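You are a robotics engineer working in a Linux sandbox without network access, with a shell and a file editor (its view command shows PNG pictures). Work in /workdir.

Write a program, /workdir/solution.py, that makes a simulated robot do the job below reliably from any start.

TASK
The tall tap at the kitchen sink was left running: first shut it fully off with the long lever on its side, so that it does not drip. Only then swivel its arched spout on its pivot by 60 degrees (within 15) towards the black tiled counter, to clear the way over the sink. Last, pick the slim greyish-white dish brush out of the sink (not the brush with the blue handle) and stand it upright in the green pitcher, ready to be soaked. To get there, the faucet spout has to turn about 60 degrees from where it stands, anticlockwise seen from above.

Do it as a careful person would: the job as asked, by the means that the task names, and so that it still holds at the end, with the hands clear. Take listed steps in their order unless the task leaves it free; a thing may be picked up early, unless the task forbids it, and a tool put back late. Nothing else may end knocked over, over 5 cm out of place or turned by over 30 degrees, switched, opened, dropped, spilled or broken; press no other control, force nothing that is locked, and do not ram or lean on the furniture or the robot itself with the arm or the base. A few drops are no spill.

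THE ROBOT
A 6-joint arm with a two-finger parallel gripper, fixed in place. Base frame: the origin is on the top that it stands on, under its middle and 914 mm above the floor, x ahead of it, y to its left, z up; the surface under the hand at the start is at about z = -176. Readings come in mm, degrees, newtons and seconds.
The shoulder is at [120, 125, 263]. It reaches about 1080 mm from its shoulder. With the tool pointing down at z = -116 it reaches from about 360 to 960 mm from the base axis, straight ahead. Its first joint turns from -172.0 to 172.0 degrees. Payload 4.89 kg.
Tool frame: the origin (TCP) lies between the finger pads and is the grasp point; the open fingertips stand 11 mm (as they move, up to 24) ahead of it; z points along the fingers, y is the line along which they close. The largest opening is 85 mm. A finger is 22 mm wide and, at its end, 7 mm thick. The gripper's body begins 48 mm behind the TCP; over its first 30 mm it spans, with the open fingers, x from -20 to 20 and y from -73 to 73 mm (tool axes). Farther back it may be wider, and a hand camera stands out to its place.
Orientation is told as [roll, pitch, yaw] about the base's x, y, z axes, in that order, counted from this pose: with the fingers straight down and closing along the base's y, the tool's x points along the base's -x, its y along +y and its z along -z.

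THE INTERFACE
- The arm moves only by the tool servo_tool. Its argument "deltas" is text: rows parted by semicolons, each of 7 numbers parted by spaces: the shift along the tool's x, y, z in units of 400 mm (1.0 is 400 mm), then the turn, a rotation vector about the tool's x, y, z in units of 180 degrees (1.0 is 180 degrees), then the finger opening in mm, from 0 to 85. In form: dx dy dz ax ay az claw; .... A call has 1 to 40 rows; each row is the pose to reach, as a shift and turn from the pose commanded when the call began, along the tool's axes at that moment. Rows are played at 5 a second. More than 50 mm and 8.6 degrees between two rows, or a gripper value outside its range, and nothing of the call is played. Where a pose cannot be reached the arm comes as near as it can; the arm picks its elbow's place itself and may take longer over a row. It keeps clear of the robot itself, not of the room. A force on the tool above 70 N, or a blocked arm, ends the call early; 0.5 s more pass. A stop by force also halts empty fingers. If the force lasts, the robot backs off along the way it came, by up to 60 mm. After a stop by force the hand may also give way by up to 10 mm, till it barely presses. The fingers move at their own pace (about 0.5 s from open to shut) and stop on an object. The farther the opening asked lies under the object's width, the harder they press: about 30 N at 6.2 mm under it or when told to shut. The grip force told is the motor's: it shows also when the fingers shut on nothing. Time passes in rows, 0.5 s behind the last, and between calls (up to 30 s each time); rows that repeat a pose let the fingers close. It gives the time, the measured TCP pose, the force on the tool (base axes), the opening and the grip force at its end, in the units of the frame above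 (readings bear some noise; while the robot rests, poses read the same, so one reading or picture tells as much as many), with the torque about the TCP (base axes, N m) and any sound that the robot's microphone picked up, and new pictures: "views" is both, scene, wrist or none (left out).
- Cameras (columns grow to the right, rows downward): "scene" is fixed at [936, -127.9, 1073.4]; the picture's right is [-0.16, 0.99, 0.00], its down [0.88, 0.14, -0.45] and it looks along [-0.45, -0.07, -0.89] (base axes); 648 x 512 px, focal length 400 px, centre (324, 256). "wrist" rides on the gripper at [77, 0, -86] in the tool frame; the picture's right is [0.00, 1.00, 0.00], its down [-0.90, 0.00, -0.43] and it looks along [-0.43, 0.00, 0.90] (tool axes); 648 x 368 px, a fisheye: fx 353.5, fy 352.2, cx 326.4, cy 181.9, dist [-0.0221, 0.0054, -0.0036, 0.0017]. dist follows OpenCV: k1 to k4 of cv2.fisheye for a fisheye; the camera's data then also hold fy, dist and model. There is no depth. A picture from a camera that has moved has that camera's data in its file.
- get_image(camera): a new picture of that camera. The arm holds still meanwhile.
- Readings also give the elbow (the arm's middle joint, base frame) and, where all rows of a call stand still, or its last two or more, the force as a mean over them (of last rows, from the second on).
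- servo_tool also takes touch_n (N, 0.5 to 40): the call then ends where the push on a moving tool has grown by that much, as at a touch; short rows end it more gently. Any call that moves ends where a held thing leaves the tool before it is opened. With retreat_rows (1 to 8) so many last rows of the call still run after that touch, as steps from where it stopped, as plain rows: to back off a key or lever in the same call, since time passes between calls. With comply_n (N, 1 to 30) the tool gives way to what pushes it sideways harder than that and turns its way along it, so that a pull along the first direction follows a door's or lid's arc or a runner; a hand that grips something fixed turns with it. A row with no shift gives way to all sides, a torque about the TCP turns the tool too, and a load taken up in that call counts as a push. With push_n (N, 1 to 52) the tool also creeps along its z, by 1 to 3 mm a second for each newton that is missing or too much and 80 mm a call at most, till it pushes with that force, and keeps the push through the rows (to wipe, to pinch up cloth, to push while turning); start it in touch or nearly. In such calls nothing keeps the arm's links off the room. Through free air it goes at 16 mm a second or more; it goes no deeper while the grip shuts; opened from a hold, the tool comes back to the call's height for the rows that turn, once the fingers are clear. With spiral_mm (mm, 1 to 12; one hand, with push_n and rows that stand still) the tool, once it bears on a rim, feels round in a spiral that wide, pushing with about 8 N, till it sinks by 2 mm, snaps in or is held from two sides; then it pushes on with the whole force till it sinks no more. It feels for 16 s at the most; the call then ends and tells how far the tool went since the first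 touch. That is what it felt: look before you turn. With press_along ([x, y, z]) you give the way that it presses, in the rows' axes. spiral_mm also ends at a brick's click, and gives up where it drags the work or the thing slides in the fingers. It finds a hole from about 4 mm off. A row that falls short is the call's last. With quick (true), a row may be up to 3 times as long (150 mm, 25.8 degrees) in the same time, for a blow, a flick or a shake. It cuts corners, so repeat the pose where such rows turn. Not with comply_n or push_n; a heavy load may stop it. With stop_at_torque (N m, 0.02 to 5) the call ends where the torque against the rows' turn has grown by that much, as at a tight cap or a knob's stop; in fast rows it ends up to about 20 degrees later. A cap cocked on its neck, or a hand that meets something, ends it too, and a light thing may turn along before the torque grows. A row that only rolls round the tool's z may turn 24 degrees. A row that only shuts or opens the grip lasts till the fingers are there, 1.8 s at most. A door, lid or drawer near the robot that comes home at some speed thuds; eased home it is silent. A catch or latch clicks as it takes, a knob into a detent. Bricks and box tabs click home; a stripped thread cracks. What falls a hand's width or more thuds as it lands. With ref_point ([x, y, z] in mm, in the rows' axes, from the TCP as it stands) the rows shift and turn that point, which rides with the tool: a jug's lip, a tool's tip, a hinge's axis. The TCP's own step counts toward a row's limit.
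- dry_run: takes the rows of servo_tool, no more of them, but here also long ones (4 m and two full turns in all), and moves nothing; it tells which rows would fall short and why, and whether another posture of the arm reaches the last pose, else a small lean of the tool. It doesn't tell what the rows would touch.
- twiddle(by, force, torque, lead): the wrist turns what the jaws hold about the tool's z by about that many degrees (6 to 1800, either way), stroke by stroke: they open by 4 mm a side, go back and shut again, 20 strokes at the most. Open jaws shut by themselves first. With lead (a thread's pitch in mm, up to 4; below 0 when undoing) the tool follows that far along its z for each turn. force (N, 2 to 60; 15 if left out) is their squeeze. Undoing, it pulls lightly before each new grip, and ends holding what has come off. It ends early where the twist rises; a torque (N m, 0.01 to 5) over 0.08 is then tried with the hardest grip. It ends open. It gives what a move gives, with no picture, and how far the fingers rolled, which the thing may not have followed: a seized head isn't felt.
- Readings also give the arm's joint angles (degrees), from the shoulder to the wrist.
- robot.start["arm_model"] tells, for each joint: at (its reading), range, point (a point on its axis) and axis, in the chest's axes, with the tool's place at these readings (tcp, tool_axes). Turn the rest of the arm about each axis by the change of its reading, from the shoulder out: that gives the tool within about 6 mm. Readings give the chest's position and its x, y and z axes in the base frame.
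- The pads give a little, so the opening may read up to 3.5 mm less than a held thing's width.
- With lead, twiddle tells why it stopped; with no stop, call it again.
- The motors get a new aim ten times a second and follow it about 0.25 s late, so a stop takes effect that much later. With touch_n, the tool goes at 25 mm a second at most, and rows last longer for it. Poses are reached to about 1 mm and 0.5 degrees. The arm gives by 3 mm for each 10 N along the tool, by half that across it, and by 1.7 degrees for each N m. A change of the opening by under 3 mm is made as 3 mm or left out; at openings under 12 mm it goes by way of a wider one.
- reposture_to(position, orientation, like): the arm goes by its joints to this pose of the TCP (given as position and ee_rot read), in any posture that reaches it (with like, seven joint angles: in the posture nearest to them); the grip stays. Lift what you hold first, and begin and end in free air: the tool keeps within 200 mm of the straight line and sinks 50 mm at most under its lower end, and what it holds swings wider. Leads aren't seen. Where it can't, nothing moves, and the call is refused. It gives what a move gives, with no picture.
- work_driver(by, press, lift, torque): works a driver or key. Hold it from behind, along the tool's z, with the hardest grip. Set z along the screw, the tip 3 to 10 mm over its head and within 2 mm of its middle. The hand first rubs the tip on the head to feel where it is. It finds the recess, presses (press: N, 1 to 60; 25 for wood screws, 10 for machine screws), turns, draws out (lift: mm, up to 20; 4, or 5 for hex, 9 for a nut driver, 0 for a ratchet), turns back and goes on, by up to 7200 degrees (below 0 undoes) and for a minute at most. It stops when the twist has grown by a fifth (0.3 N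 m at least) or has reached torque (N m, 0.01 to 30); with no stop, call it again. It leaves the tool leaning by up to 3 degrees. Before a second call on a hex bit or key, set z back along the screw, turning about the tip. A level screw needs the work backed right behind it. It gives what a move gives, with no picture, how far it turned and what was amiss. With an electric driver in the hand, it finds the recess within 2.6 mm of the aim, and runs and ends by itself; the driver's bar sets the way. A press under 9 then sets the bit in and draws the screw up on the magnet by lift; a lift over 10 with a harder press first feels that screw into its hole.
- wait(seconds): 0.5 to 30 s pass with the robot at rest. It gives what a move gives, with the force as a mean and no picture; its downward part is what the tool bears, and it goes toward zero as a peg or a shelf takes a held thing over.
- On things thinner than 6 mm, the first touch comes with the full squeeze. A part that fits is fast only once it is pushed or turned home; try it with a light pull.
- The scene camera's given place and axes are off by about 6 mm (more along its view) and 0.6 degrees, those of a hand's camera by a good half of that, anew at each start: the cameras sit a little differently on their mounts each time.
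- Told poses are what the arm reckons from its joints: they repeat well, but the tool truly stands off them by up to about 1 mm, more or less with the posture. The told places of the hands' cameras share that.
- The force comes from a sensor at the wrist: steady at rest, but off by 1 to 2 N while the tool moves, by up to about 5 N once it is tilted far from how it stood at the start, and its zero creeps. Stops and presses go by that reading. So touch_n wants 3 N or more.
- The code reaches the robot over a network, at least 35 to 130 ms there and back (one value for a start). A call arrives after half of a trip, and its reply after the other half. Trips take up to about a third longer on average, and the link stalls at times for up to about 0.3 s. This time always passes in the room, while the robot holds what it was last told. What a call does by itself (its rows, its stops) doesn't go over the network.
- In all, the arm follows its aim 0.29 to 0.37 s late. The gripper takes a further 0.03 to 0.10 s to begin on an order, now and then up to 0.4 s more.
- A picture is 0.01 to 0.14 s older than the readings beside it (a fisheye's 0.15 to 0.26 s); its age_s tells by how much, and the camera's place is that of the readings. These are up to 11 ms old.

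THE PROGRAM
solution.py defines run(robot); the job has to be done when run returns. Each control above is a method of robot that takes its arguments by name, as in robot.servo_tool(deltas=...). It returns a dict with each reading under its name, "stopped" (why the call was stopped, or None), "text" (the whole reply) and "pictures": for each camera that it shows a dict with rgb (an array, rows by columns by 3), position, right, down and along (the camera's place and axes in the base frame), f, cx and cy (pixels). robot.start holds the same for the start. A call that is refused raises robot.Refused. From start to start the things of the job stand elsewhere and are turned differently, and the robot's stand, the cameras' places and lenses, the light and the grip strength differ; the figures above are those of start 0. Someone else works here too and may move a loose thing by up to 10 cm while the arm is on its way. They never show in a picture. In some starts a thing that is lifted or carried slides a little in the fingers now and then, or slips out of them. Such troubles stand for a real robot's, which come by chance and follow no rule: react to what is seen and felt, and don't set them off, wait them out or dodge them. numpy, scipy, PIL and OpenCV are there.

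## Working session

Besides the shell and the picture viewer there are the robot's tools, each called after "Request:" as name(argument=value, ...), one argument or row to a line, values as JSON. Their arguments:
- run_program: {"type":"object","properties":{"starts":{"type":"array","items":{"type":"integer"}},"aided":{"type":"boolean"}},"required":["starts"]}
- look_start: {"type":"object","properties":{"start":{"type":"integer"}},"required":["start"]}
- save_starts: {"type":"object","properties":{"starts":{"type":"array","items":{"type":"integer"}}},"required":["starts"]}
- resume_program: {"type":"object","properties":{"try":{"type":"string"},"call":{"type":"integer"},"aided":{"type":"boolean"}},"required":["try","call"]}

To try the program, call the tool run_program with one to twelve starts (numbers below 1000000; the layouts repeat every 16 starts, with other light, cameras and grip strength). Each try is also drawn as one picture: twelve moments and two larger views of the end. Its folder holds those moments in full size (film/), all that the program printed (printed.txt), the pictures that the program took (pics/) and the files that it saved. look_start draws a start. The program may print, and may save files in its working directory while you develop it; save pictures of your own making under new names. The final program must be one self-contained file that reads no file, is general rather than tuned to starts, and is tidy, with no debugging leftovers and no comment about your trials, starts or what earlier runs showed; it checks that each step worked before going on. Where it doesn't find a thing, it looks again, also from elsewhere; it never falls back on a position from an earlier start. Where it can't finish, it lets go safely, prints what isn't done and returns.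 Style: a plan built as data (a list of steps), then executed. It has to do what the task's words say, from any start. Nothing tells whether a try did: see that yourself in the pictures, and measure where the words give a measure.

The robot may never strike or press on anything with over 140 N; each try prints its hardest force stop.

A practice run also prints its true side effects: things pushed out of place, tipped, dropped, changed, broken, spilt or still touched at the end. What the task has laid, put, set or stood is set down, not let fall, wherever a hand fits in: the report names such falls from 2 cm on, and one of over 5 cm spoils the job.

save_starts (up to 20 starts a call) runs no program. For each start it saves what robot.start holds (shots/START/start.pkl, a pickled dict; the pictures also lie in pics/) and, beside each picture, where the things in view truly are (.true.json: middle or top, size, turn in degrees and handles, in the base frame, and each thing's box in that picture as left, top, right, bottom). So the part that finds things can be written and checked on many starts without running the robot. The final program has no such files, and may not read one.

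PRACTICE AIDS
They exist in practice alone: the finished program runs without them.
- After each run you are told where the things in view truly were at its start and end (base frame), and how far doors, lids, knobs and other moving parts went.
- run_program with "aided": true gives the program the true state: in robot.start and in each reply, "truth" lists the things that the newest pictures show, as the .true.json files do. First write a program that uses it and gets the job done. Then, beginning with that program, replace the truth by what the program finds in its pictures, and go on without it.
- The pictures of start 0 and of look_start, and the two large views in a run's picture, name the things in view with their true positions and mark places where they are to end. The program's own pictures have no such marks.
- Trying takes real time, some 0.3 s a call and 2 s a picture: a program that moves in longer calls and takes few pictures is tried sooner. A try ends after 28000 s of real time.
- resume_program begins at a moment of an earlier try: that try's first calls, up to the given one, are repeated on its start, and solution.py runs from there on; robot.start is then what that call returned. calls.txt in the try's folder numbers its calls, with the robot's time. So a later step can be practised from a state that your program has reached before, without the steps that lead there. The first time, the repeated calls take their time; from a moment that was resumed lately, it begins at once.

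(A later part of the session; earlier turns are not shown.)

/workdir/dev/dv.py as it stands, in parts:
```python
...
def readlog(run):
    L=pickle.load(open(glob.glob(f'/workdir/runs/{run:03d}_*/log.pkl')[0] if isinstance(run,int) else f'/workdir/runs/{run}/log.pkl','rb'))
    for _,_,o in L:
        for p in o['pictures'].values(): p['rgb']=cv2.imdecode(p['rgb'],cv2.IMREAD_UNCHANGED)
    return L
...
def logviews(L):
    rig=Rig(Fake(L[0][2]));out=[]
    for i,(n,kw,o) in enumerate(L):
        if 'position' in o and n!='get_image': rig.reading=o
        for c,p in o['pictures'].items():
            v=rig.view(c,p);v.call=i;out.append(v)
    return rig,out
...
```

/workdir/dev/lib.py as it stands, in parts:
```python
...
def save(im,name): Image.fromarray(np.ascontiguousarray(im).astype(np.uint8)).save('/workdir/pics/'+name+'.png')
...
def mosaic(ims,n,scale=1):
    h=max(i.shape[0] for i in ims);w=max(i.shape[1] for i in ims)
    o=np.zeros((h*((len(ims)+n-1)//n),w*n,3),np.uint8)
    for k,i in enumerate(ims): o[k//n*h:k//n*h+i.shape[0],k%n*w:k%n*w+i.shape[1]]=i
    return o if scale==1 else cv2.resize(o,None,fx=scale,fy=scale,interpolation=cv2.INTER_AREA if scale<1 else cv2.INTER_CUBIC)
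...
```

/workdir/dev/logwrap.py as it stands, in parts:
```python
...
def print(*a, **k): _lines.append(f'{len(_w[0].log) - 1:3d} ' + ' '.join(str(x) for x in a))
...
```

```bash
cd /workdir; cat dev/parts/10_geometry.py dev/parts/20_shapes.py dev/parts/35_things.py dev/parts/40_arm.py
```

```text
from collections import namedtuple

import cv2
import numpy as np
from scipy import ndimage
from scipy.spatial.distance import cdist
from scipy.spatial.transform import Rotation

X, Y, Z = np.eye(3)
DOWN = np.diag([-1.0, 1.0, -1.0])


def note(*a): print(*a)


class Trouble(Exception):
    """A step could not be done or could not be confirmed."""


# ---------------------------------------------------------------- geometry

def unit(v):
    v = np.asarray(v, float)
    return v / np.maximum(np.linalg.norm(v, axis=-1, keepdims=True), 1e-9)


def spin(axis, degrees):
    """Rotation matrix about a unit axis."""
    return cv2.Rodrigues(np.asarray(axis, float) * np.radians(degrees))[0]


def turn_between(a, b):
    """Rotation vector (degrees, in the axes a) that takes the axes a to the axes b."""
    return Rotation.from_matrix(a.T @ b).as_rotvec(degrees=True)


def tool_axes(z, towards_x):
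    """Tool axes with the fingers along z and the hand camera on the side of towards_x."""
    z = unit(z)
    x = unit(towards_x - np.dot(towards_x, z) * z)
    return np.stack([x, np.cross(z, x), z], axis=1)


def heading(azimuth, dip=0.0):
    """Unit vector at an azimuth from x, dipping below the horizontal (degrees)."""
    a, d = np.radians([azimuth, dip])
    return np.array([np.cos(a) * np.cos(d), np.sin(a) * np.cos(d), -np.sin(d)])


def balls(knots, step=20.0):
    """Spheres (x, y, z, radius) along a tube given by its knots (x, y, z, radius)."""
    knots = np.asarray(knots, float)
    return np.vstack([np.linspace(a, b, int(np.linalg.norm((b - a)[:3]) / step) + 2)
                      for a, b in zip(knots, knots[1:])])


def placed(spheres, axes, origin):
    """Spheres or knots, turned by the axes and shifted to the origin."""
    spheres = np.asarray(spheres, float)
    return np.c_[spheres[:, :3] @ axes.T + origin, spheres[:, 3]]


# ---------------------------------------------------------------- shapes
# The shapes are given in the sink's own frame (mm): the origin lies under the spout's
# pivot, x runs along the wall away from the black tiles, y from the wall over the basin.

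RIM_Z = 4.0
RIM = (-400.0, 437.0, -66.0, 449.0)          # steel top: x from, to, y from, to
BASIN = (-343.0, 399.0, 50.0, 407.0)         # its opening
TILES_X = -421.0
COUNTER_Y = 497.0
PLANTS_Y, PLANTS_Z = -5.0, 690.0             # how far the plants on the sill reach out and up
DRAIN = np.array([30.0, 210.0, -186.0])
LEVER_PIVOT = np.array([0.0, 0.0, 75.0])     # the lever turns about x and is shut at 0 degrees
LEVER = np.array([(-28, 0, 0, 22), (-66, 0, -5, 23), (-129, 0, 9, 16), (-197, 0, 62, 8)])
ARCH_CENTRE, ARCH_RADIUS = np.array([0.0, 105.0, 295.0]), 105.0
SPOUT = np.array([(0, 0, 135, 13.5)]
                 + [(*(ARCH_CENTRE + ARCH_RADIUS * heading(-90, -arc)), 13.5) for arc in np.linspace(0, 155, 12)]
                 + [(0, 247, 232, 24)])
TAP_BODY = [(0, 0, 5, 30), (0, 0, 110, 28)]
SMALL_TAP = [(-296, -10, 0, 18), (-296, -10, 100, 8), (-296, -10, 235, 7), (-293, 15, 282, 7),
             (-289, 60, 296, 7), (-284, 110, 280, 7), (-280, 145, 232, 7)]
SOAP = [(265, -10, 5, 42), (270, -10, 145, 35)]
FIXTURES = np.vstack([balls(TAP_BODY), balls(SMALL_TAP, 10), balls(SOAP)])
FAR = 3000.0
BLOCKS = np.array([                                          # lowest and highest corner
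    [(-FAR, BASIN[3] - 4, -FAR), (FAR, COUNTER_Y + 10, RIM_Z)],  # the counter round the basin
    [(-FAR, -FAR, -FAR), (FAR, BASIN[2] + 4, RIM_Z)],
    [(-FAR, -FAR, -FAR), (BASIN[0] + 4, COUNTER_Y + 10, RIM_Z)],
    [(BASIN[1] - 4, -FAR, -FAR), (FAR, FAR, RIM_Z)],
    [(-FAR, -FAR, -FAR), (FAR, -66, 102)],                   # backsplash
    [(-FAR, -FAR, -FAR), (FAR, -78, FAR)],                   # wall and window
    [(-FAR, -FAR, 200), (FAR, -62, 310)],                    # moulding
    [(-FAR, -FAR, 280), (FAR, -20, 310)],                    # sill
    [(-FAR, -FAR, 310), (FAR, PLANTS_Y, PLANTS_Z)],          # its plants
])
BASIN_LID = np.array([[(-FAR, -FAR, -FAR), (FAR, COUNTER_Y, RIM_Z)]])    # covers whatever is in the basin


def lever_knots(angle):
    return placed(LEVER, spin(X, angle), LEVER_PIVOT)


def spout_knots(angle):
    return placed(SPOUT, spin(Z, angle), 0.0)


def in_basin(point):
    return BASIN[0] < point[0] < BASIN[1] and BASIN[2] < point[1] < BASIN[3]


def floor_height(point):
    """The basin's floor, which falls from its walls to the drain."""
    low, high = np.reshape(BASIN, (2, 2)).T
    way = point[:2] - DRAIN[:2]
    return DRAIN[2] + 10 * np.max(np.maximum(way / (high - DRAIN[:2]), way / (low - DRAIN[:2])))


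PITCHER_BODY = [(0, 0, -40, 47), (0, 0, -105, 62), (0, 0, -130, 58)]
PITCHER_HANDLE = [(62, 0, -24, 8), (80, 0, -28, 8), (104, 0, -65, 8), (92, 0, -110, 8), (70, 0, -122, 8)]
PITCHER_RIM, PITCHER_TOP, PITCHER_FLOOR = 51.0, 4.0, -167.0
BRUSH_LENGTH, HEAD_LENGTH, ROD_RADIUS, HEAD_WIDTH, HEAD_OFFSET = 269.0, 52.0, 6.0, 27.0, 8.0


# ---------------------------------------------------------------- the pitcher and the brush

class Pitcher:
    """The green pitcher: where its axis stands, and spheres round it and its handle."""

    def __init__(self, centre, handle_turns):
        self.centre = np.array([*centre[:2], 0.0])
        rim = [(*((PITCHER_RIM - 7) * heading(a) + (PITCHER_TOP - 8) * Z), 9) for a in range(0, 360, 12)]
        handles = [placed(balls(PITCHER_HANDLE, 10), spin(Z, turn), 0.0) for turn in handle_turns]
        self.spheres = placed(np.vstack([rim, balls(PITCHER_BODY), *handles]), np.eye(3), self.centre)


def greenness(view):
    """From -1 to 1: how much greener each pixel is than steel or wood."""
    red, green, blue = np.moveaxis(cv2.GaussianBlur(view.rgb, (0, 0), 1.0), 2, 0)
    return np.clip(((green - np.maximum(red, blue)) / (green + 12) - 0.06) / 0.05, -1, 1)


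def find_pitcher(kitchen, views):
    """The pitcher in the basin, found by its round green rim, or None if these views do not show it."""
    greens, ring = [greenness(view) for view in views], np.array([heading(a) for a in range(0, 360, 8)])
    centres = flat_grid(BASIN[0] + 50, BASIN[1] - 50, BASIN[2] + 50, BASIN[3] - 50, 4.0, PITCHER_TOP)
    for gap in (4.0, 2.2):
        centres, edges, count = centres.reshape(-1, 1, 3), 0.0, 0.0
        for view, green in zip(views, greens):
            (inside, free), (outside, _) = (kitchen.seen(view, centres + (PITCHER_RIM + side) * ring)
                                            for side in (-gap, gap))
            change = np.linalg.norm((inside - outside) * [0.6, 1.0, 1.2], axis=2)
            on_pitcher = kitchen.seen(view, centres + (PITCHER_RIM - 5) * ring, green)[0] > 0
            edges = edges + np.sum(np.tanh(change / 25) * on_pitcher * free, axis=1)
            count = count + free.sum(axis=1)
        score = edges / np.maximum(count, 0.75 * len(ring))
        centre = centres[np.argmax(score), 0] * [1, 1, 0]
        centres = centre + flat_grid(-6, 6.1, -6, 6.1, 1.0, PITCHER_TOP)
    note('pitcher %.2f' % score.max(), centre)
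    if score.max() < 0.5:
        return None

    turns = np.arange(0, 360, 6)
    handles = np.array([placed(balls(PITCHER_HANDLE, 6), spin(Z, turn), centre)[:, :3] for turn in turns])
    likely = np.ones(len(turns))
    for view, green in zip(views, greens):
        values, free = kitchen.seen(view, handles, cv2.dilate(green, np.ones((5, 5))))
        likely = np.minimum(likely, np.where(free, values, 1.0).mean(axis=1))
    return Pitcher(centre, turns[likely > likely.max() - 0.3])


class Brush:
    """The brush as the line from the tail of its rod to the end of its head, which sits a little aside."""

    def __init__(self, tail, direction, aside):
        self.tail, self.direction, self.aside = np.asarray(tail, float), unit(direction), aside

    @classmethod
    def lying(cls, tail, direction, aside=np.zeros(3)):
        """The brush on the basin's floor, from its place and direction as seen from above."""
        tip = tail + BRUSH_LENGTH * direction
        tail, tip = (np.r_[end[:2], floor_height(end) + lift] for end, lift in ((tail, ROD_RADIUS), (tip, 12)))
        return cls(tail, tip - tail, aside)

    def seen_from(self, pose):
        """The same brush in the frame of this pose."""
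        position, axes = pose
        return Brush((self.tail - position) @ axes, self.direction @ axes, self.aside @ axes)

    def carried_by(self, pose):
        """The brush, so far given in the frame of this pose, in the frame that the pose is given in."""
        position, axes = pose
        return Brush(position + axes @ self.tail, axes @ self.direction, axes @ self.aside)

    def at(self, distance):
        return self.tail + distance * self.direction

    @property
    def tip(self):
        return self.at(BRUSH_LENGTH) + self.aside

    @property
    def spheres(self):
        neck = BRUSH_LENGTH - HEAD_LENGTH
        return np.vstack([balls([(*self.at(3), 6), (*self.at(neck), 6)], 10),
                          balls([(*self.at(neck + 10) + self.aside, 15), (*self.tip - 12 * self.direction, 15)], 10)])


def shade(view):
    """The picture's brightness and tints in a form that does not depend on the light's strength."""
    colour = cv2.GaussianBlur(view.colour, (0, 0), 0.6)
    level = colour[..., :1] + 20
    return np.dstack([np.log(level), colour[..., 1:] / level * np.float32([0.5, 1.0])])


def find_brush(kitchen, view):
    """The brush lying in the basin, or None if this view does not show it clearly.

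    The view is redrawn as a map of the floor, which is searched at all turns for a long pair
    of edges with a box at one end.
    """
    step, margin = 1.5, 30
    grid = flat_grid(BASIN[0] - margin, BASIN[1] + margin, BASIN[2] - margin, BASIN[3] + margin, step, -171)
    floor, free = kitchen.seen(view, grid, shade(view)[..., ::2].copy())
    dx, dy = (cv2.Sobel(floor, -1, *order) * np.float32(free / 8)[..., None] for order in ((1, 0), (0, 1)))
    height, width = grid.shape[:2]
    neck, offsets, found = BRUSH_LENGTH - HEAD_LENGTH, (-HEAD_OFFSET, 0, HEAD_OFFSET), []

    def mean(image, long, wide):
        return cv2.blur(image, (round(long / step) | 1, round(wide / step) | 1))

    def at(image, along, across):
        return np.roll(image, (-round(across / step), -round(along / step)), axis=(0, 1))

    for angle in np.arange(0, 180, 1.5):
        cos, sin, _ = np.float32(heading(angle))
        size = np.int32([abs(cos) * width + sin * height, sin * width + abs(cos) * height])
        to_grid = np.array([[cos, -sin], [sin, cos]])
        to_grid = np.c_[to_grid, np.array([width, height]) / 2 - to_grid @ size / 2]
        sides, ends = (cv2.warpAffine(np.tanh(cv2.magnitude(*cv2.split(slope)) / 0.035), to_grid, tuple(size),
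                                      flags=cv2.INTER_LINEAR | cv2.WARP_INVERSE_MAP)
                       for slope in (cos * dy - sin * dx, cos * dx + sin * dy))
        pair = np.minimum(at(sides, 0, ROD_RADIUS), at(sides, 0, -ROD_RADIUS))
        rod = mean(pair - 0.25 * (at(sides, 0, 13) + at(sides, 0, -13)) - 0.7 * mean(ends, 1, 6), neck - 8, 1)
        long_side, short_side = mean(sides, HEAD_LENGTH - 8, 3), mean(ends, 3, HEAD_WIDTH - 6)
        box = ((at(long_side, 0, HEAD_WIDTH / 2) + at(long_side, 0, -HEAD_WIDTH / 2)
                + at(short_side, HEAD_LENGTH / 2, 0) + at(short_side, -HEAD_LENGTH / 2, 0)) / 4
               - mean(sides + ends, HEAD_LENGTH - 14, HEAD_WIDTH - 14))
        boxes = np.array([at(box, 0, offset) for offset in offsets])
        box, cut_off, goes_on = boxes.max(axis=0), mean(ends, 3, 7), mean(pair, 30, 1)
        for sign in (1, -1):
            head = at(box, sign * BRUSH_LENGTH / 2, 0)
            score = (np.minimum(rod, head) + 0.4 * (rod + head) + 0.2 * at(cut_off, -sign * neck / 2, 0)
                     - 0.25 * at(goes_on, -sign * (neck / 2 + 22), 0))
            _, top, _, (column, row) = cv2.minMaxLoc(score)
            middle = grid[0, 0] + np.r_[to_grid @ [column, row, 1] * step, 0]
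            offset = offsets[np.argmax(boxes[:, row, (column + round(sign * BRUSH_LENGTH / 2 / step)) % size[0]])]
            brush = Brush.lying(middle - sign * neck / 2 * heading(angle), sign * heading(angle),
                                offset * heading(angle + 90))
            if in_basin(brush.tail) and in_basin(brush.tip):
                found.append((top, brush))
    score, brush = max(found, key=lambda item: item[0], default=(0.0, None))
    if brush: note('brush %.2f' % score, brush.tail, brush.direction * 100, 'next %.2f' % max([s for s, b in found if np.linalg.norm(b.tail - brush.tail) > 40], default=0))
    return brush if score > 0.62 else None


def rod_edges(kitchen, view, middles, directions):
    """The contrast at both edges of a rod that runs through these points."""
    side = unit(np.cross(directions, middles - kitchen.camera(view)[0]))
    sides = np.stack([side, -side], axis=-2)
    pixels, further = (kitchen.project(view, middles[..., None, :] + (ROD_RADIUS + more) * sides) for more in (0, 1))
    image, across = shade(view), unit(further - pixels)
    return np.linalg.norm(sample(image, pixels + across) - sample(image, pixels - across), axis=-1)


def clearest_rod(kitchen, view, points, directions, stations):
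    """Which of these lines is the rod's, and how clearly (0 to 1).

    Each line is given by a point and a direction; the stations are distances from that point.
    """
    edges = rod_edges(kitchen, view, points[:, None] + stations[:, None] * directions[:, None], directions[:, None])
    best = np.argmax(np.mean(edges / (edges.max(axis=0) + 0.05), axis=(1, 2)))
    return best, np.tanh(np.median(edges[best], axis=0) / 0.1).mean()


def combinations(*ranges):
    """All combinations of these values, as one column for each range."""
    return [grid.reshape(-1, 1) for grid in np.meshgrid(*ranges)]


def refind_lying_brush(kitchen, view, brush):
    """The brush from a close view of its tail half, or None if it no longer lies where it lay."""
    across = unit(np.cross(Z, brush.direction))
    offsets, turns = combinations(np.arange(-8, 8.1, 0.25), np.radians(np.arange(-4, 4.1, 0.25)))
    points, directions = brush.at(70) + offsets * across, unit(brush.direction + turns * across)
    best, clarity = clearest_rod(kitchen, view, points, directions, np.arange(-50, 51, 4))
    brush = Brush(points[best] - 70 * directions[best], directions[best], brush.aside)
    distances = np.arange(-30, 30.1, 0.5)
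    edges = np.tanh(rod_edges(kitchen, view, brush.at(distances[:, None]), brush.direction) / 0.1).mean(axis=1)
    begins = np.convolve(edges, np.repeat([1, -1], 30) / 30, "valid")
    note('lying %.2f %.2f' % (clarity, begins.max()), offsets[best], np.degrees(turns[best]), distances[30 + np.argmax(begins)])
    if clarity < 0.75 or begins.max() < 0.35:
        return None
    return Brush(brush.at(distances[30 + np.argmax(begins)]), brush.direction, brush.aside)


def measure_held_brush(kitchen, view, pose, held):
    """The held brush in the tool's frame; the rod's width tells how far it has swung between the pads."""
    position, axes = pose
    length = -held.tail[0] / held.direction[0]
    offsets, swings, skews = combinations(np.arange(-1.5, 1.6, 0.25), np.radians(np.arange(-15, 60, 1.0)),
                                          np.arange(-0.03, 0.031, 0.005))
    points, directions = held.at(length) * Z + offsets * Y, unit(np.cos(swings) * X + np.sin(swings) * Z + skews * Y)
    best, clarity = clearest_rod(kitchen, view, position + points @ axes.T, directions @ axes.T, np.arange(24, 86, 3))
    note('held %.2f' % clarity, np.degrees(swings[best]), offsets[best], skews[best] * 100)
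    return Brush(points[best] - length * directions[best], directions[best], held.aside) if clarity > 0.85 else None


def mouth_is_at(kitchen, view, pitcher):
    """Whether a view from just above the rim shows the pitcher's mouth where it is expected."""
    ring = [pitcher.centre + 44 * heading(a) - depth * Z for a in range(0, 360, 5) for depth in (3, 12)]
    green, free = kitchen.seen(view, np.array(ring), greenness(view))
    note('mouth %.2f' % (np.sum(free & (green > -0.9)) / max(free.sum(), 10)), free.sum())
    return np.sum(free & (green > -0.9)) > 0.7 * max(free.sum(), 10)


def rod_stands_in(kitchen, view, pitcher):
    """Whether a view from above shows the white rod within the pitcher's dark mouth."""
    disc = flat_grid(-PITCHER_RIM, PITCHER_RIM, -PITCHER_RIM, PITCHER_RIM, 1.0, PITCHER_TOP).reshape(-1, 3)
    radius = np.hypot(*disc[:, :2].T)
    colour, free = kitchen.seen(view, pitcher.centre + disc)
    rim = np.median(colour[(radius > PITCHER_RIM - 7) & (radius < PITCHER_RIM - 2), 0])
    white = free & (colour[:, 0] > 1.3 * rim) & (colour[:, 2] < 0.15 * colour[:, 0])
    note('stands %.3f' % white[radius < PITCHER_RIM - 9].mean())
    return white[radius < PITCHER_RIM - 9].mean() > 0.015


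# ---------------------------------------------------------------- the arm

WRIST_TO_TCP = 242.0
CAMERA_IN_TOOL = np.array([77.0, 0.0, -86.0])
CAMERA_AXES = tool_axes([-0.43, 0.0, 0.90], X)
STAND = np.vstack([balls([(-74, -162, 100, 24), (-74, -162, 1100, 24)], 30),
                   balls([(60, 0, 100, 75), (60, 0, 290, 65)], 40)])


def hand_spheres(opening, held=None):
    """The wrist, the gripper, its camera and the brush that it may hold, in the tool's frame."""
    half = opening / 2
    tip = 24 - 13 * (opening / 85) ** 2
    tubes = [[(0, 0, -262, 41), (0, 0, -100, 40), (0, 0, -72, 24)],
             [(40, 0, -118, 9), (83, 0, -100, 22)],
             [(-44, 0, -108, 19), (-44, 0, -84, 19)]]
    for side in (-1, 1):
        finger = [(35, -82, 8), (54.5 + 0.2 * half, -63 - 0.53 * half, 9), (half + 23, tip - 52, 9),
                  (half + 7, tip - 40, 7), (half + 6.5, tip - 10, 6.5), (half + 3.5, tip - 4, 4)]
        tubes += [[(edge, side * y, z, radius) for y, z, radius in finger] for edge in (-7, 7)]
        tubes.append([(0, side * 16, -72, 20), (0, side * (half + 10), tip - 52, 16)])
    return np.vstack([balls(tube, 12) for tube in tubes] + ([held.spheres] if held else []))


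class Arm:
    """Kinematics and rough shape of the arm in its usual posture (elbow up), in the base frame."""

    MOVING = [0, 1, 3, 4, 5, 6]
    EASY = np.array([(-180, 180), (-180, 180), (12, 180), (20, 250), (15, 140), (-180, 180)])    # clear of itself

    def __init__(self, start):
        model, chest = start["arm_model"], np.array(start["chest position"])
        limits, points, axes = (np.array(model[key], float)[self.MOVING] for key in ("range", "point", "axis"))
        self.lowest, self.highest = np.clip(limits + [3, -3], self.EASY[:, :1], self.EASY[:, 1:]).T
        self.base = points[0] + chest
        self.aside = (points[5] - points[0]) @ axes[1]
        self.upper, self.fore = np.linalg.norm(np.cross(np.diff(points[1:4], axis=0), axes[1]), axis=1)
        self.wrist = (points[4] - points[5]) @ axes[4]

    def chain(self, joints):
        """The elbow, the wrist's bend and centre (in the arm's plane), its normal and the tool's axes."""
        swing, lift, elbow, pitch, bend, roll = joints
        left, link = heading(swing + 90), heading(swing, lift + elbow - pitch)
        steps = [self.upper * heading(swing, lift - 90), self.fore * heading(swing, lift + elbow - 90),
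                 self.wrist * link]
        axes = tool_axes(spin(link, -bend) @ left, -link) @ spin(Z, roll)
        return self.base + np.cumsum(steps, axis=0), left, axes

    def forward(self, joints):
        points, left, axes = self.chain(joints)
        return points[2] + self.aside * left + WRIST_TO_TCP * axes[:, 2], axes

    def inverse(self, position, axes):
        """Joint angles for a pose, or None if it is out of easy reach."""
        x, _, z = axes.T
        centre = position - WRIST_TO_TCP * z - self.base
        swing = np.degrees(np.arctan2(centre[1], centre[0])
                           - np.arcsin(min(1.0, self.aside / np.hypot(*centre[:2]))))
        ahead, left = heading(swing), heading(swing + 90)
        link = unit(np.cross(z, left))
        out, up = (centre - self.wrist * link) @ np.c_[ahead, Z]
        elbow = np.arccos(np.clip((out ** 2 + up ** 2 - self.upper ** 2 - self.fore ** 2)
                                  / (2 * self.upper * self.fore), -1, 1))
        lift = np.arctan2(out, up) - np.arctan2(self.fore * np.sin(elbow), self.upper + self.fore * np.cos(elbow))
        pitch = (lift + elbow - np.arctan2(-link[2], link @ ahead) + 1.3) % (2 * np.pi) - 1.3
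        roll = np.arctan2(np.cross(x, link) @ z, -link @ x)
        joints = np.r_[swing, np.degrees([lift, elbow, pitch, np.arccos(z @ left), roll])]
        return joints if np.all((joints > self.lowest) & (joints < self.highest)) else None

    def links(self, joints):
        """Spheres round the links: the upper arm with the elbow, and the forearm with the wrist."""
        (elbow, bend, centre), left, _ = self.chain(joints)
        extra = (centre - bend) / 10

        def link(a, b, radius, count):
            return np.c_[a + np.outer(np.linspace(0, 1, count), b - a), np.full(count, radius)]

        upper = [link(self.base + 138 * left, elbow + 138 * left, 58, 10), link(elbow + 147 * left, elbow, 60, 5)]
        lower = [link(elbow, bend - 22 * left, 50, 20), link(bend, bend + 127 * left, 41, 8),
                 link(bend - extra + self.aside * left, centre + extra + self.aside * left, 41, 7)]
        return np.vstack(upper), np.vstack(lower)
```

```bash
cd /workdir; cat dev/parts/30_views.py; cat dev/dv.py dev/lib.py; ls runs/018_start247 runs/018_start247/pics | head -60
```

```text
# ---------------------------------------------------------------- pictures

class View:
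    """One picture with its camera, and a mask of what the robot itself does not hide."""

    def __init__(self, name, picture, tool, robot_spheres):
        self.name, self.lens, self.tool = name, picture, tool
        self.origin = tool[0] + tool[1] @ CAMERA_IN_TOOL if name == "wrist" else np.array(picture["position"])
        self.axes = unit([picture["right"], picture["down"], picture["along"]]).T
        self.rgb = np.asarray(picture["rgb"], np.float32)
        red, green, blue = np.moveaxis(self.rgb, 2, 0)
        self.colour = np.dstack([(red + green + blue) / 3, red - blue, 2 * green - red - blue])
        self.free = np.zeros(red.shape, np.uint8)
        self.free[3:-3, 3:-3] = 1
        local = (robot_spheres[:, :3] - self.origin) @ self.axes
        for centre, radius in zip(local, robot_spheres[:, 3]):
            distance = np.linalg.norm(centre)
            if centre[2] > max(radius, 0.4 * distance):
                size = picture["f"] * (radius + 4) / (distance if name == "wrist" else centre[2])
                cv2.circle(self.free, np.int32(self.pixels(centre)), int(size) + 4, 0, -1)

    def pixels(self, local):
        """Pixel places of points given in the camera's axes."""
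        lens = self.lens
        x, y, z = np.moveaxis(local, -1, 0)
        if lens.get("model") == "fisheye":
            radius = np.hypot(x, y) + 1e-9
            angle = np.minimum(np.arctan2(radius, z), 1.4)
            scale = angle * np.polyval([*lens["dist"][::-1], 1.0], angle ** 2) / radius
        else:
            scale = 1 / np.maximum(z, 1.0)
        return np.stack([lens["cx"] + lens["f"] * x * scale,
                         lens["cy"] + lens.get("fy", lens["f"]) * y * scale], axis=-1)


def sample(image, pixels, border=cv2.BORDER_REPLICATE):
    """Values of an image at pixel places of any shape."""
    flat = np.clip(pixels.reshape(-1, 2), -1e4, 1e4).astype(np.float32)
    padded = np.vstack([flat, np.zeros((-len(flat) % 1024, 2), np.float32)]).reshape(-1, 1024, 2)
    values = cv2.remap(image, padded, None, cv2.INTER_LINEAR, borderMode=border)
    return values.reshape(-1, *image.shape[2:])[:len(flat)].reshape(pixels.shape[:-1] + image.shape[2:])


def flat_grid(x_from, x_to, y_from, y_to, step, z):
    """Points of a level plane, as rows along y and columns along x."""
    xs, ys = np.meshgrid(np.arange(x_from, x_to, step), np.arange(y_from, y_to, step))
    return np.dstack([xs, ys, np.full(xs.shape, float(z))])


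def tube_outline(knots, eye, step):
    """Points, tangents and outward normals of a tube's two edges as seen from the eye."""
    points, tangents, normals = [], [], []
    for a, b in zip(knots, knots[1:]):
        count = max(1, round(np.linalg.norm((b - a)[:3]) / step))
        middle = a + np.outer((np.arange(count) + 0.5) / count, b - a)
        side = unit(np.cross((b - a)[:3], middle[:, :3] - eye))
        for normal in (side, -side):
            points.append(middle[:, :3] + normal * middle[:, 3:])
            tangents.append(unit((b - a)[:3] + normal * (b - a)[3]))
            normals.append(normal)
    return np.vstack(points), np.vstack(tangents), np.vstack(normals)


def straight_outline(start, end, outward, step=25.0):
    """Points, tangents and outward normals of a straight edge."""
    start, end = np.array(start, float), np.array(end, float)
    points = np.linspace(start, end, int(np.linalg.norm(end - start) / step) + 1)
    return points, np.tile(unit(end - start), (len(points), 1)), np.tile(outward, (len(points), 1))


def sink_edges():
    """The sink's straight edges, each with the change of colour expected across it."""
    x0, x1, _, y1 = RIM
    bx0, bx1, by0, by1 = BASIN
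    warmer, either = (0.0, 1.0, 0.0), None
    return [
        (straight_outline((x0 + 15, y1, RIM_Z), (x1 - 15, y1, RIM_Z), Y), warmer),
        (straight_outline((x0, 40, RIM_Z), (x0, y1 - 15, RIM_Z), -X), warmer),
        (straight_outline((x1, 60, RIM_Z), (x1, y1 - 15, RIM_Z), X), warmer),
        (straight_outline((TILES_X, -40, 0), (TILES_X, COUNTER_Y - 20, 0), X), (0.5, 0.8, 0.0)),
        (straight_outline((bx0 + 50, by1, RIM_Z), (bx1 - 50, by1, RIM_Z), Y), either),
        (straight_outline((bx0 + 50, by0, RIM_Z), (bx1 - 50, by0, RIM_Z), -Y), either),
        (straight_outline((bx0, by0 + 50, RIM_Z), (bx0, by1 - 50, RIM_Z), -X), either),
        (straight_outline((bx1, by0 + 50, RIM_Z), (bx1, by1 - 50, RIM_Z), X), either),
    ]


def hand_camera_shift(views):
    """How far the hand camera sits from its told place, from the pads of the wide open fingers."""
    edges = []
    for side in (-1, 1):
        inner, steel, outer = side * 42.6, side * 43.9, side * 50.0
        edges += [straight_outline((11, steel, -23), (11, steel, 8), side * Y, 3),
                  straight_outline((11, steel + side, -26.5), (11, outer - side, -26.5), Z, 1),
                  straight_outline((11, steel + side, 9.3), (11, outer - side, 9.3), Z, 1),
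                  straight_outline((-11, inner, -22), (-11, inner, 6), -X, 3),
                  straight_outline((-6, inner, 11), (6, inner, 11), Z, 3)]
    points, _, normals = (np.vstack(part) for part in zip(*edges))
    shift = np.zeros(3)
    for reach, count in ((11, 23), (1.5, 13)):
        steps = np.linspace(-reach, reach, count)
        shifts = shift + np.stack(np.meshgrid(steps, steps, 1.6 * steps), axis=-1).reshape(-1, 1, 3)
        score = 0
        for view in views:
            tcp, axes = view.tool
            bright, dark = (sample(view.colour[..., 0].copy(), view.pixels(
                ((points + gap * normals) @ axes.T + tcp - view.origin) @ view.axes - shifts))
                for gap in (0.04 * reach + 0.35, -0.04 * reach - 0.35))
            score = score + np.tanh(np.abs(np.log((bright + 10) / (dark + 10))) * 2).mean(axis=1)
        shift = shifts[np.argmax(score), 0]
    return shift


class Kitchen:
    """Where the sink stands, how its tap is set and how the cameras sit on their mounts.

    All of it is one vector, fitted to the edges seen in the pictures taken so far.
    """

    SINK, ANGLE = slice(0, 4), {"lever": 4, "spout": 5}
    MOUNT = {"wrist": slice(6, 12), "scene": slice(12, 18)}
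    SPREAD = np.array([50, 50, 3, 5, 10, 10] + [0.5, 0.5, 1] + [0.35] * 3 + [6, 6, 10] + [0.6] * 3)
    PADS = np.array([0.0, 35.0, 100.0])      # the hand camera's tilt is counted about the pads

    def __init__(self, x=0.0, y=0.0, yaw=0.0, hand_shift=(0.0, 0.0, 0.0)):
        self.state = np.r_[x, y, 0.0, yaw, 45.0, 0.0, hand_shift, np.zeros(9)]
        self.prior = self.state.copy()

    lever = property(lambda self: self.state[self.ANGLE["lever"]])
    spout = property(lambda self: self.state[self.ANGLE["spout"]])

    def frame(self, state=None):
        """Origin and axes of the sink's frame in the robot's base frame."""
        sink = (self.state if state is None else state)[self.SINK]
        return sink[:3], spin(Z, sink[3])

    def camera(self, view, state=None):
        """True place and axes of a view's camera in the sink's frame."""
        state = self.state if state is None else state
        origin, axes = self.frame(state)
        error = state[self.MOUNT[view.name]]
        tilt = spin(error[3:], 1.0)
        shift = error[:3] + (self.PADS - tilt @ self.PADS if view.name == "wrist" else 0.0)
        return axes.T @ (view.origin + view.axes @ shift - origin), axes.T @ view.axes @ tilt

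    def project(self, view, points, state=None):
        eye, axes = self.camera(view, state)
        return view.pixels((points - eye) @ axes)

    def seen(self, view, points, image=None):
        """What a view shows at these points, and whether it shows them at all."""
        pixels = self.project(view, points)
        free = sample(view.free, pixels, cv2.BORDER_CONSTANT) > 0
        return sample(view.colour if image is None else image, pixels), free

    def edge_strength(self, view, outline, change, reach):
        """Edge strength across each point of an outline, every half pixel within the reach."""
        points, tangents, normals = outline
        pixels = self.project(view, points)
        along = unit(self.project(view, points + tangents) - pixels)
        across = along[:, ::-1] * [1, -1]
        across *= np.sign(np.sum(across * (self.project(view, points + normals) - pixels), 1))[:, None]
        offsets = np.arange(-reach - 1, reach + 1.25, 0.5)
        spots = (pixels[:, None, None] + across[:, None, None] * offsets[:, None, None]
                 + along[:, None, None] * np.arange(-3, 4, 1.5)[:, None])
        profile = sample(view.colour, spots).mean(axis=2)
        slope = profile[:, 4:] - profile[:, :-4]
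        strength = (np.linalg.norm(slope * [0.6, 1.0, 1.2], axis=2) if change is None
                    else np.maximum(slope @ change, 0))
        free = sample(view.free, spots[:, [0, -1], 2], cv2.BORDER_CONSTANT).all(axis=1)
        return strength * free[:, None], offsets[2:-2], pixels, across, free

    def outlines(self, view, state, parts):
        """The named parts' outlines in a view, each with its change of colour."""
        eye = self.camera(view, state)[0]
        found = sink_edges() if "sink" in parts else []
        if "lever" in parts:
            found = found + [(tube_outline(lever_knots(state[self.ANGLE["lever"]])[1:], eye, 8.0), None)]
        if "spout" in parts:
            found = found + [(tube_outline(spout_knots(state[self.ANGLE["spout"]]), eye, 16.0), None)]
        return found

    def match(self, view, parts, reach):
        """The nearest strong edge for each outline point: pixel, direction and weight."""
        rows = []
        for outline, change in self.outlines(view, self.state, parts):
            strength, offsets, pixels, across, free = self.edge_strength(view, outline, change, reach)
            best = np.argmax(strength * np.exp(-0.7 * (offsets / reach) ** 2), axis=1)
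            near = np.abs(offsets - offsets[best][:, None]) <= 1.0
            peak = (strength * near) ** 3
            offset = peak @ offsets / (peak.sum(axis=1) + 1e-6)
            weight = np.clip((strength[np.arange(len(best)), best] - 5) / 20, 0, 1)
            rows.append(np.c_[pixels + across * offset[:, None], across, weight, free])
        return np.vstack(rows)

    def misfit(self, view, parts, matches, state):
        points = np.vstack([outline[0] for outline, _ in self.outlines(view, state, parts)])
        return np.sum((self.project(view, points, state) - matches[:, :2]) * matches[:, 2:4], axis=1)

    def fit(self, shown, reaches):
        """Fits the state to (view, parts) pairs; gives the share of the edges that agree."""
        for reach in reaches:
            matches = [self.match(view, parts, reach) for view, parts in shown]
            weight, free = np.vstack(matches)[:, 4:].T

            def misfits(state):
                return np.concatenate([self.misfit(view, parts, m, state)
                                       for (view, parts), m in zip(shown, matches)])

            error = misfits(self.state)
            slopes = np.stack([(misfits(self.state + step) - error) * 100
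                               for step in np.diag(self.SPREAD) / 100], axis=1)
            drift, change = (self.state - self.prior) / self.SPREAD, np.zeros(len(self.SPREAD))
            for scale in np.geomspace(reach / 2, max(0.7, reach / 6), 6):
                trust = 0.1 * weight / (1 + ((error + slopes @ change) / scale) ** 2) ** 2
                change = -np.linalg.solve(slopes.T * trust @ slopes + np.eye(len(change)),
                                          slopes.T * trust @ error + drift)
            self.state = self.state + change * self.SPREAD
        return np.sum(weight * (np.abs(error + slopes @ change) < 1.2)) / (free.sum() + 10)

    def measure_angle(self, view, part, angles):
        """The angle at which the lever's or the spout's outline fits a view best, and how clearly."""
        scores = []
        for angle in angles:
            state = self.state.copy()
            state[self.ANGLE[part]] = angle
            (outline, _), = self.outlines(view, state, [part])
            strength, _, _, _, free = self.edge_strength(view, outline, None, 0.5)
            scores.append(np.tanh(strength.mean(axis=1) / 25).sum() / (free.sum() + 10))
        return angles[np.argmax(scores)], np.max(scores) - np.median(scores)


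def search_sink(views):
    """The likeliest rough places (x, y, yaw) of grey steel framed by wood, with black tiles at one end."""
    step, size, half = 10.0, 1800, 700
    grid = flat_grid(-size, size, -size, size, step, RIM_Z)
    plain = Kitchen()
    wood, black, count = np.zeros((3, *grid.shape[:2]), np.float32)
    for view in views:
        colour, free = plain.seen(view, grid)
        warmth = colour[..., 1] / (colour[..., 0] + 25)
        wood += free * np.clip((warmth - 0.42) / 0.25, -1, 1)
        black += free * np.clip((60 - colour[..., 0]) / 25, -1, 1)
        count += free
    maps = np.dstack([wood, black]) / np.maximum(count, 1)[..., None]

    around, found = flat_grid(-half, half + 1, -half, half + 1, step, 0), []
    for yaw in range(-180, 180, 3):
        x, y, _ = np.moveaxis(around @ spin(Z, yaw), 2, 0)

        def inside(x0, x1, y0, y1):
            return ((x > x0) & (x < x1) & (y > y0) & (y < y1)).astype(np.float32)

        steel = inside(*RIM)
        frame = inside(TILES_X, RIM[1] + 50, RIM[2] - 50, COUNTER_Y) - steel
        border = steel - inside(RIM[0] + 50, RIM[1] - 50, RIM[2] + 50, RIM[3] - 50)
        tiles = inside(TILES_X - 90, TILES_X, RIM[2], COUNTER_Y - 40)
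        steel, frame, border, tiles = (part / part.sum() for part in (steel, frame, border, tiles))
        pattern = np.dstack([frame - (border + steel) / 2, (tiles - frame) / 3])
        _, score, _, (column, row) = cv2.minMaxLoc(cv2.matchTemplate(maps, pattern, cv2.TM_CCORR))
        found.append((score, column * step - size + half, row * step - size + half, yaw))
    return [place for _, *place in sorted(found, reverse=True)[:5]]


def locate_sink(views):
    """The kitchen fitted to these views, and the share of the sink's edges that they confirm."""
    shift, fits = hand_camera_shift([view for view in views if view.name == "wrist"]), []
    for place in search_sink(views):
        kitchen = Kitchen(*place, shift)
        fits.append((kitchen.fit([(view, ["sink"]) for view in views], (14, 10, 6, 4, 3)), kitchen))
    share, kitchen = max(fits, key=lambda fit: fit[0])
    return kitchen, share


import lib,time,sys,re,ast,glob,pickle
from sol import *
import sol
np.set_printoptions(suppress=True,precision=1,linewidth=200)
def mkviews(d,arm):
    q=np.array(d['joint angles'])[Arm.MOVING]
    R=Rotation.from_euler('xyz',d['ee_rot'],degrees=True).as_matrix()@DOWN
    H=placed(hand_spheres(d['opening']),R,np.array(d['position']))
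    S=np.vstack([*arm.links(q),H,STAND])
    return {n:View(n,p,(np.array(d['position']),R),S) for n,p in d['pictures'].items()}
def overlay(k,v,parts=('sink','lever','spout'),scale=1,extra=()):
    im=cv2.resize((v.rgb*(.6+.4*v.free[...,None])).astype(np.uint8),None,fx=scale,fy=scale,interpolation=cv2.INTER_CUBIC)
    P=[o[0] for o,_ in k.outlines(v,k.state,parts)]+list(extra)
    for p in P:
        for uv in k.project(v,p): cv2.circle(im,np.int32(((uv+.5)*scale-.5)*16),16,(0,255,255),-1,cv2.LINE_AA,4)
    return im
def readlog(run):
    L=pickle.load(open(glob.glob(f'/workdir/runs/{run:03d}_*/log.pkl')[0] if isinstance(run,int) else f'/workdir/runs/{run}/log.pkl','rb'))
    for _,_,o in L:
        for p in o['pictures'].values(): p['rgb']=cv2.imdecode(p['rgb'],cv2.IMREAD_UNCHANGED)
    return L
class Fake:
    def __init__(s,start): s.start=start
def logviews(L):
    rig=Rig(Fake(L[0][2]));out=[]
    for i,(n,kw,o) in enumerate(L):
        if 'position' in o and n!='get_image': rig.reading=o
        for c,p in o['pictures'].items():
            v=rig.view(c,p);v.call=i;out.append(v)
    return rig,out
def gaps(S,obs):
    d=np.maximum(BLOCKS[:,0]-S[:,None,:3],S[:,None,:3]-BLOCKS[:,1])
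    b=(np.linalg.norm(np.maximum(d,0),axis=2)+np.minimum(d.max(2),0)-S[:,3:]).min(0)
    o={f'blk{i}':x for i,x in enumerate(b)}
    for n,O in obs.items(): o[n]=(np.linalg.norm(S[:,None,:3]-O[None,:,:3],axis=2)-S[:,3:]-O[:,3]).min()
    return o
def runviews(r):
    L=readlog(r);rig,V=logviews(L);st=int(r.split('start')[1].split('_')[0])
    k,g=locate_sink(V[:4]);k.fit([(v,['sink','spout']) for v in V[:5]],(6,4,3,2));rig.kitchen=k;k.state[4:6]=0,57
    return rig,k,V
def cached(r):
    L=readlog(r);rig,V=logviews(L);rig.kitchen.state=pickle.load(open('states.pkl','rb'))[r];return rig,rig.kitchen,V,L
OLD=list(pickle.load(open('/workdir/dev/states.pkl','rb')))
import numpy as np, cv2, pickle, json, glob, os
from PIL import Image
def project(cam,P):
    P=np.asarray(P,float); d=P-np.asarray(cam['position'],float)
    x,y,z=d@np.asarray(cam['right']),d@np.asarray(cam['down']),d@np.asarray(cam['along'])
    if cam.get('model')=='fisheye':
        r=np.hypot(x,y)+1e-9; t=np.arctan2(r,z); k=cam['dist']; t2=t*t
        s=t*(1+t2*(k[0]+t2*(k[1]+t2*(k[2]+t2*k[3]))))/r
        return np.stack([cam['cx']+cam['f']*s*x,cam['cy']+cam['fy']*s*y],-1)
    z=np.maximum(z,1e-3)
    return np.stack([cam['cx']+cam['f']*x/z,cam['cy']+cam['f']*y/z],-1)
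def ray(cam,uv):
    uv=np.asarray(uv,float)
    x=(uv[...,0]-cam['cx'])/cam['f']; y=(uv[...,1]-cam['cy'])/cam.get('fy',cam['f'])
    if cam.get('model')=='fisheye':
        r=np.hypot(x,y)+1e-9;k=cam['dist'];t=r.copy()
        for _ in range(8):
            t2=t*t;t=r/(1+t2*(k[0]+t2*(k[1]+t2*(k[2]+t2*k[3]))))
        x,y,z=x/r*np.sin(t),y/r*np.sin(t),np.cos(t)
    else: z=np.ones_like(x)
    d=x[...,None]*np.asarray(cam['right'])+y[...,None]*np.asarray(cam['down'])+z[...,None]*np.asarray(cam['along'])
    return d/np.linalg.norm(d,axis=-1,keepdims=True)
def tri(obs):
    A=np.zeros((3,3));b=np.zeros(3)
    for cam,uv in obs:
        d=ray(cam,uv);M=np.eye(3)-np.outer(d,d);A+=M;b+=M@np.asarray(cam['position'])
    p=np.linalg.solve(A,b)
    return p,[np.round(project(c,p)-uv,1) for c,uv in obs]
def start(s): return pickle.load(open(f'/workdir/shots/{s}/start.pkl','rb'))
def truth(s):
    seen={}
    for c in ['scene','wrist']:
        for t in json.load(open(f'/workdir/shots/{s}/pics/000_{c}.true.json'))['things']: seen[t['name']]=t
    return seen
def frame(s):
    t=truth(s);a=t['faucet lever']['axis'];p=t['faucet spout']['pivot']
    return p[0],p[1],np.arctan2(a[1],a[0])
def Rz(a): return np.array([[np.cos(a),-np.sin(a),0],[np.sin(a),np.cos(a),0],[0,0,1]])
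def toK(cam,fr):
    R=Rz(fr[2]);c=dict(cam)
    c['position']=R.T@(np.asarray(cam['position'])-[fr[0],fr[1],0])
    for k in('right','down','along'): c[k]=R.T@np.asarray(cam[k])
    return c
def ortho(cam,z,u0,u1,v0,v1,res=1.0):
    U,V=np.meshgrid(np.arange(u0,u1,res),np.arange(v1,v0,-res))
    uv=project(cam,np.stack([U,V,np.full_like(U,z)],-1)).astype(np.float32)
    return cv2.remap(cam['rgb'],uv[...,0],uv[...,1],cv2.INTER_CUBIC)
def grid(im,u0,u1,v0,v1,res=1.0,step=50):
    im=im.copy()
    for u in range(int(np.ceil(u0/step))*step,int(u1),step):
        x=int((u-u0)/res);cv2.line(im,(x,0),(x,8),(255,255,0));cv2.putText(im,str(u),(x-10,20),0,.35,(255,255,0))
        for v in range(int(np.ceil(v0/step))*step,int(v1),step): cv2.circle(im,(x,int((v1-v)/res)),1,(0,255,255),-1)
    for v in range(int(np.ceil(v0/step))*step,int(v1),step):
        y=int((v1-v)/res);cv2.line(im,(0,y),(8,y),(255,255,0));cv2.putText(im,str(v),(10,y+4),0,.35,(255,255,0))
    return im
def save(im,name): Image.fromarray(np.ascontiguousarray(im).astype(np.uint8)).save('/workdir/pics/'+name+'.png')
def load(png):
    c=json.load(open(png[:-4]+'.json'));c={k:(np.array(v) if isinstance(v,list) else v) for k,v in c.items()}
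    c['rgb']=np.array(Image.open(png).convert('RGB'));return c
def mosaic(ims,n,scale=1):
    h=max(i.shape[0] for i in ims);w=max(i.shape[1] for i in ims)
    o=np.zeros((h*((len(ims)+n-1)//n),w*n,3),np.uint8)
    for k,i in enumerate(ims): o[k//n*h:k//n*h+i.shape[0],k%n*w:k%n*w+i.shape[1]]=i
    return o if scale==1 else cv2.resize(o,None,fx=scale,fy=scale,interpolation=cv2.INTER_AREA if scale<1 else cv2.INTER_CUBIC)
ALL=sorted(int(os.path.basename(p)) for p in glob.glob('/workdir/shots/*'))
def plane(cam,o,a,b,B,res=1.0,step=50):
    u0,u1,v0,v1=B
    U,V=np.meshgrid(np.arange(u0,u1,res),np.arange(v1,v0,-res))
    uv=project(cam,np.asarray(o,float)+U[...,None]*np.asarray(a,float)+V[...,None]*np.asarray(b,float)).astype(np.float32)
    im=cv2.remap(cam['rgb'],uv[...,0],uv[...,1],cv2.INTER_CUBIC)
    return grid(im,*B,res,step) if step else im
runs/018_start247:
calls.txt
film
film.png
log.pkl
notes.txt
pics
printed.txt
solution.py

runs/018_start247/pics:
000_scene.json
000_scene.png
000_wrist.json
000_wrist.png
005_wrist.json
005_wrist.png
007_scene.json
007_scene.png
011_wrist.json
011_wrist.png
026_wrist.json
026_wrist.png
039_wrist.json
039_wrist.png
042_wrist.json
042_wrist.png
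046_wrist.json
046_wrist.png
072_wrist.json
072_wrist.png
075_wrist.json
075_wrist.png
079_wrist.json
079_wrist.png
082_wrist.json
082_wrist.png
086_wrist.json
086_wrist.png
091_wrist.json
091_wrist.png
095_wrist.json
095_wrist.png
098_wrist.json
098_wrist.png
102_wrist.json
102_wrist.png
105_wrist.json
105_wrist.png
110_wrist.json
110_wrist.png
113_wrist.json
113_wrist.png
```

```bash
cd /workdir/dev; cat > t1.py <<'E'
from dv import *
import sys
r=sys.argv[1]; a=int(sys.argv[2]); b=int(sys.argv[3])
L=readlog(r);rig,V=logviews(L)
V=[v for v in V if a<=v.call<=b and v.name=='wrist']
ims=[]
for v in V:
    im=v.rgb.astype(np.uint8).copy(); cv2.putText(im,str(v.call),(5,20),0,.7,(255,255,0),2); ims.append(im)
lib.save(lib.mosaic(ims[:8],2),'m')
print([v.call for v in V])
E
python t1.py 018_start247 50 64
```

```text
[54, 57, 60, 63]
```

View /workdir/pics/m.png

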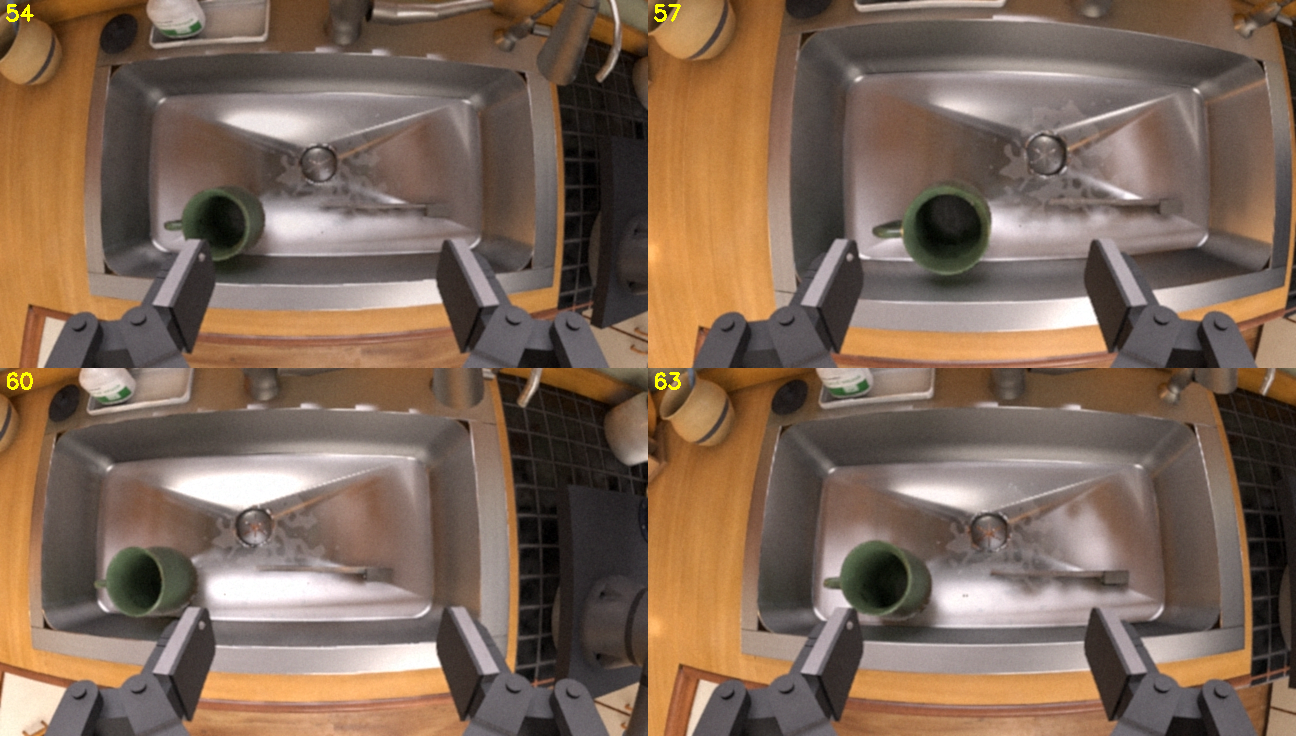

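```bash
cd /workdir/dev; python t1.py 018_start243 52 62; cp ../pics/m.png ../pics/m1.png; python t1.py 018_start243 134 156
```

```text
[52, 55, 58, 61]
[134, 137, 140, 143, 146, 149, 152, 155]
```

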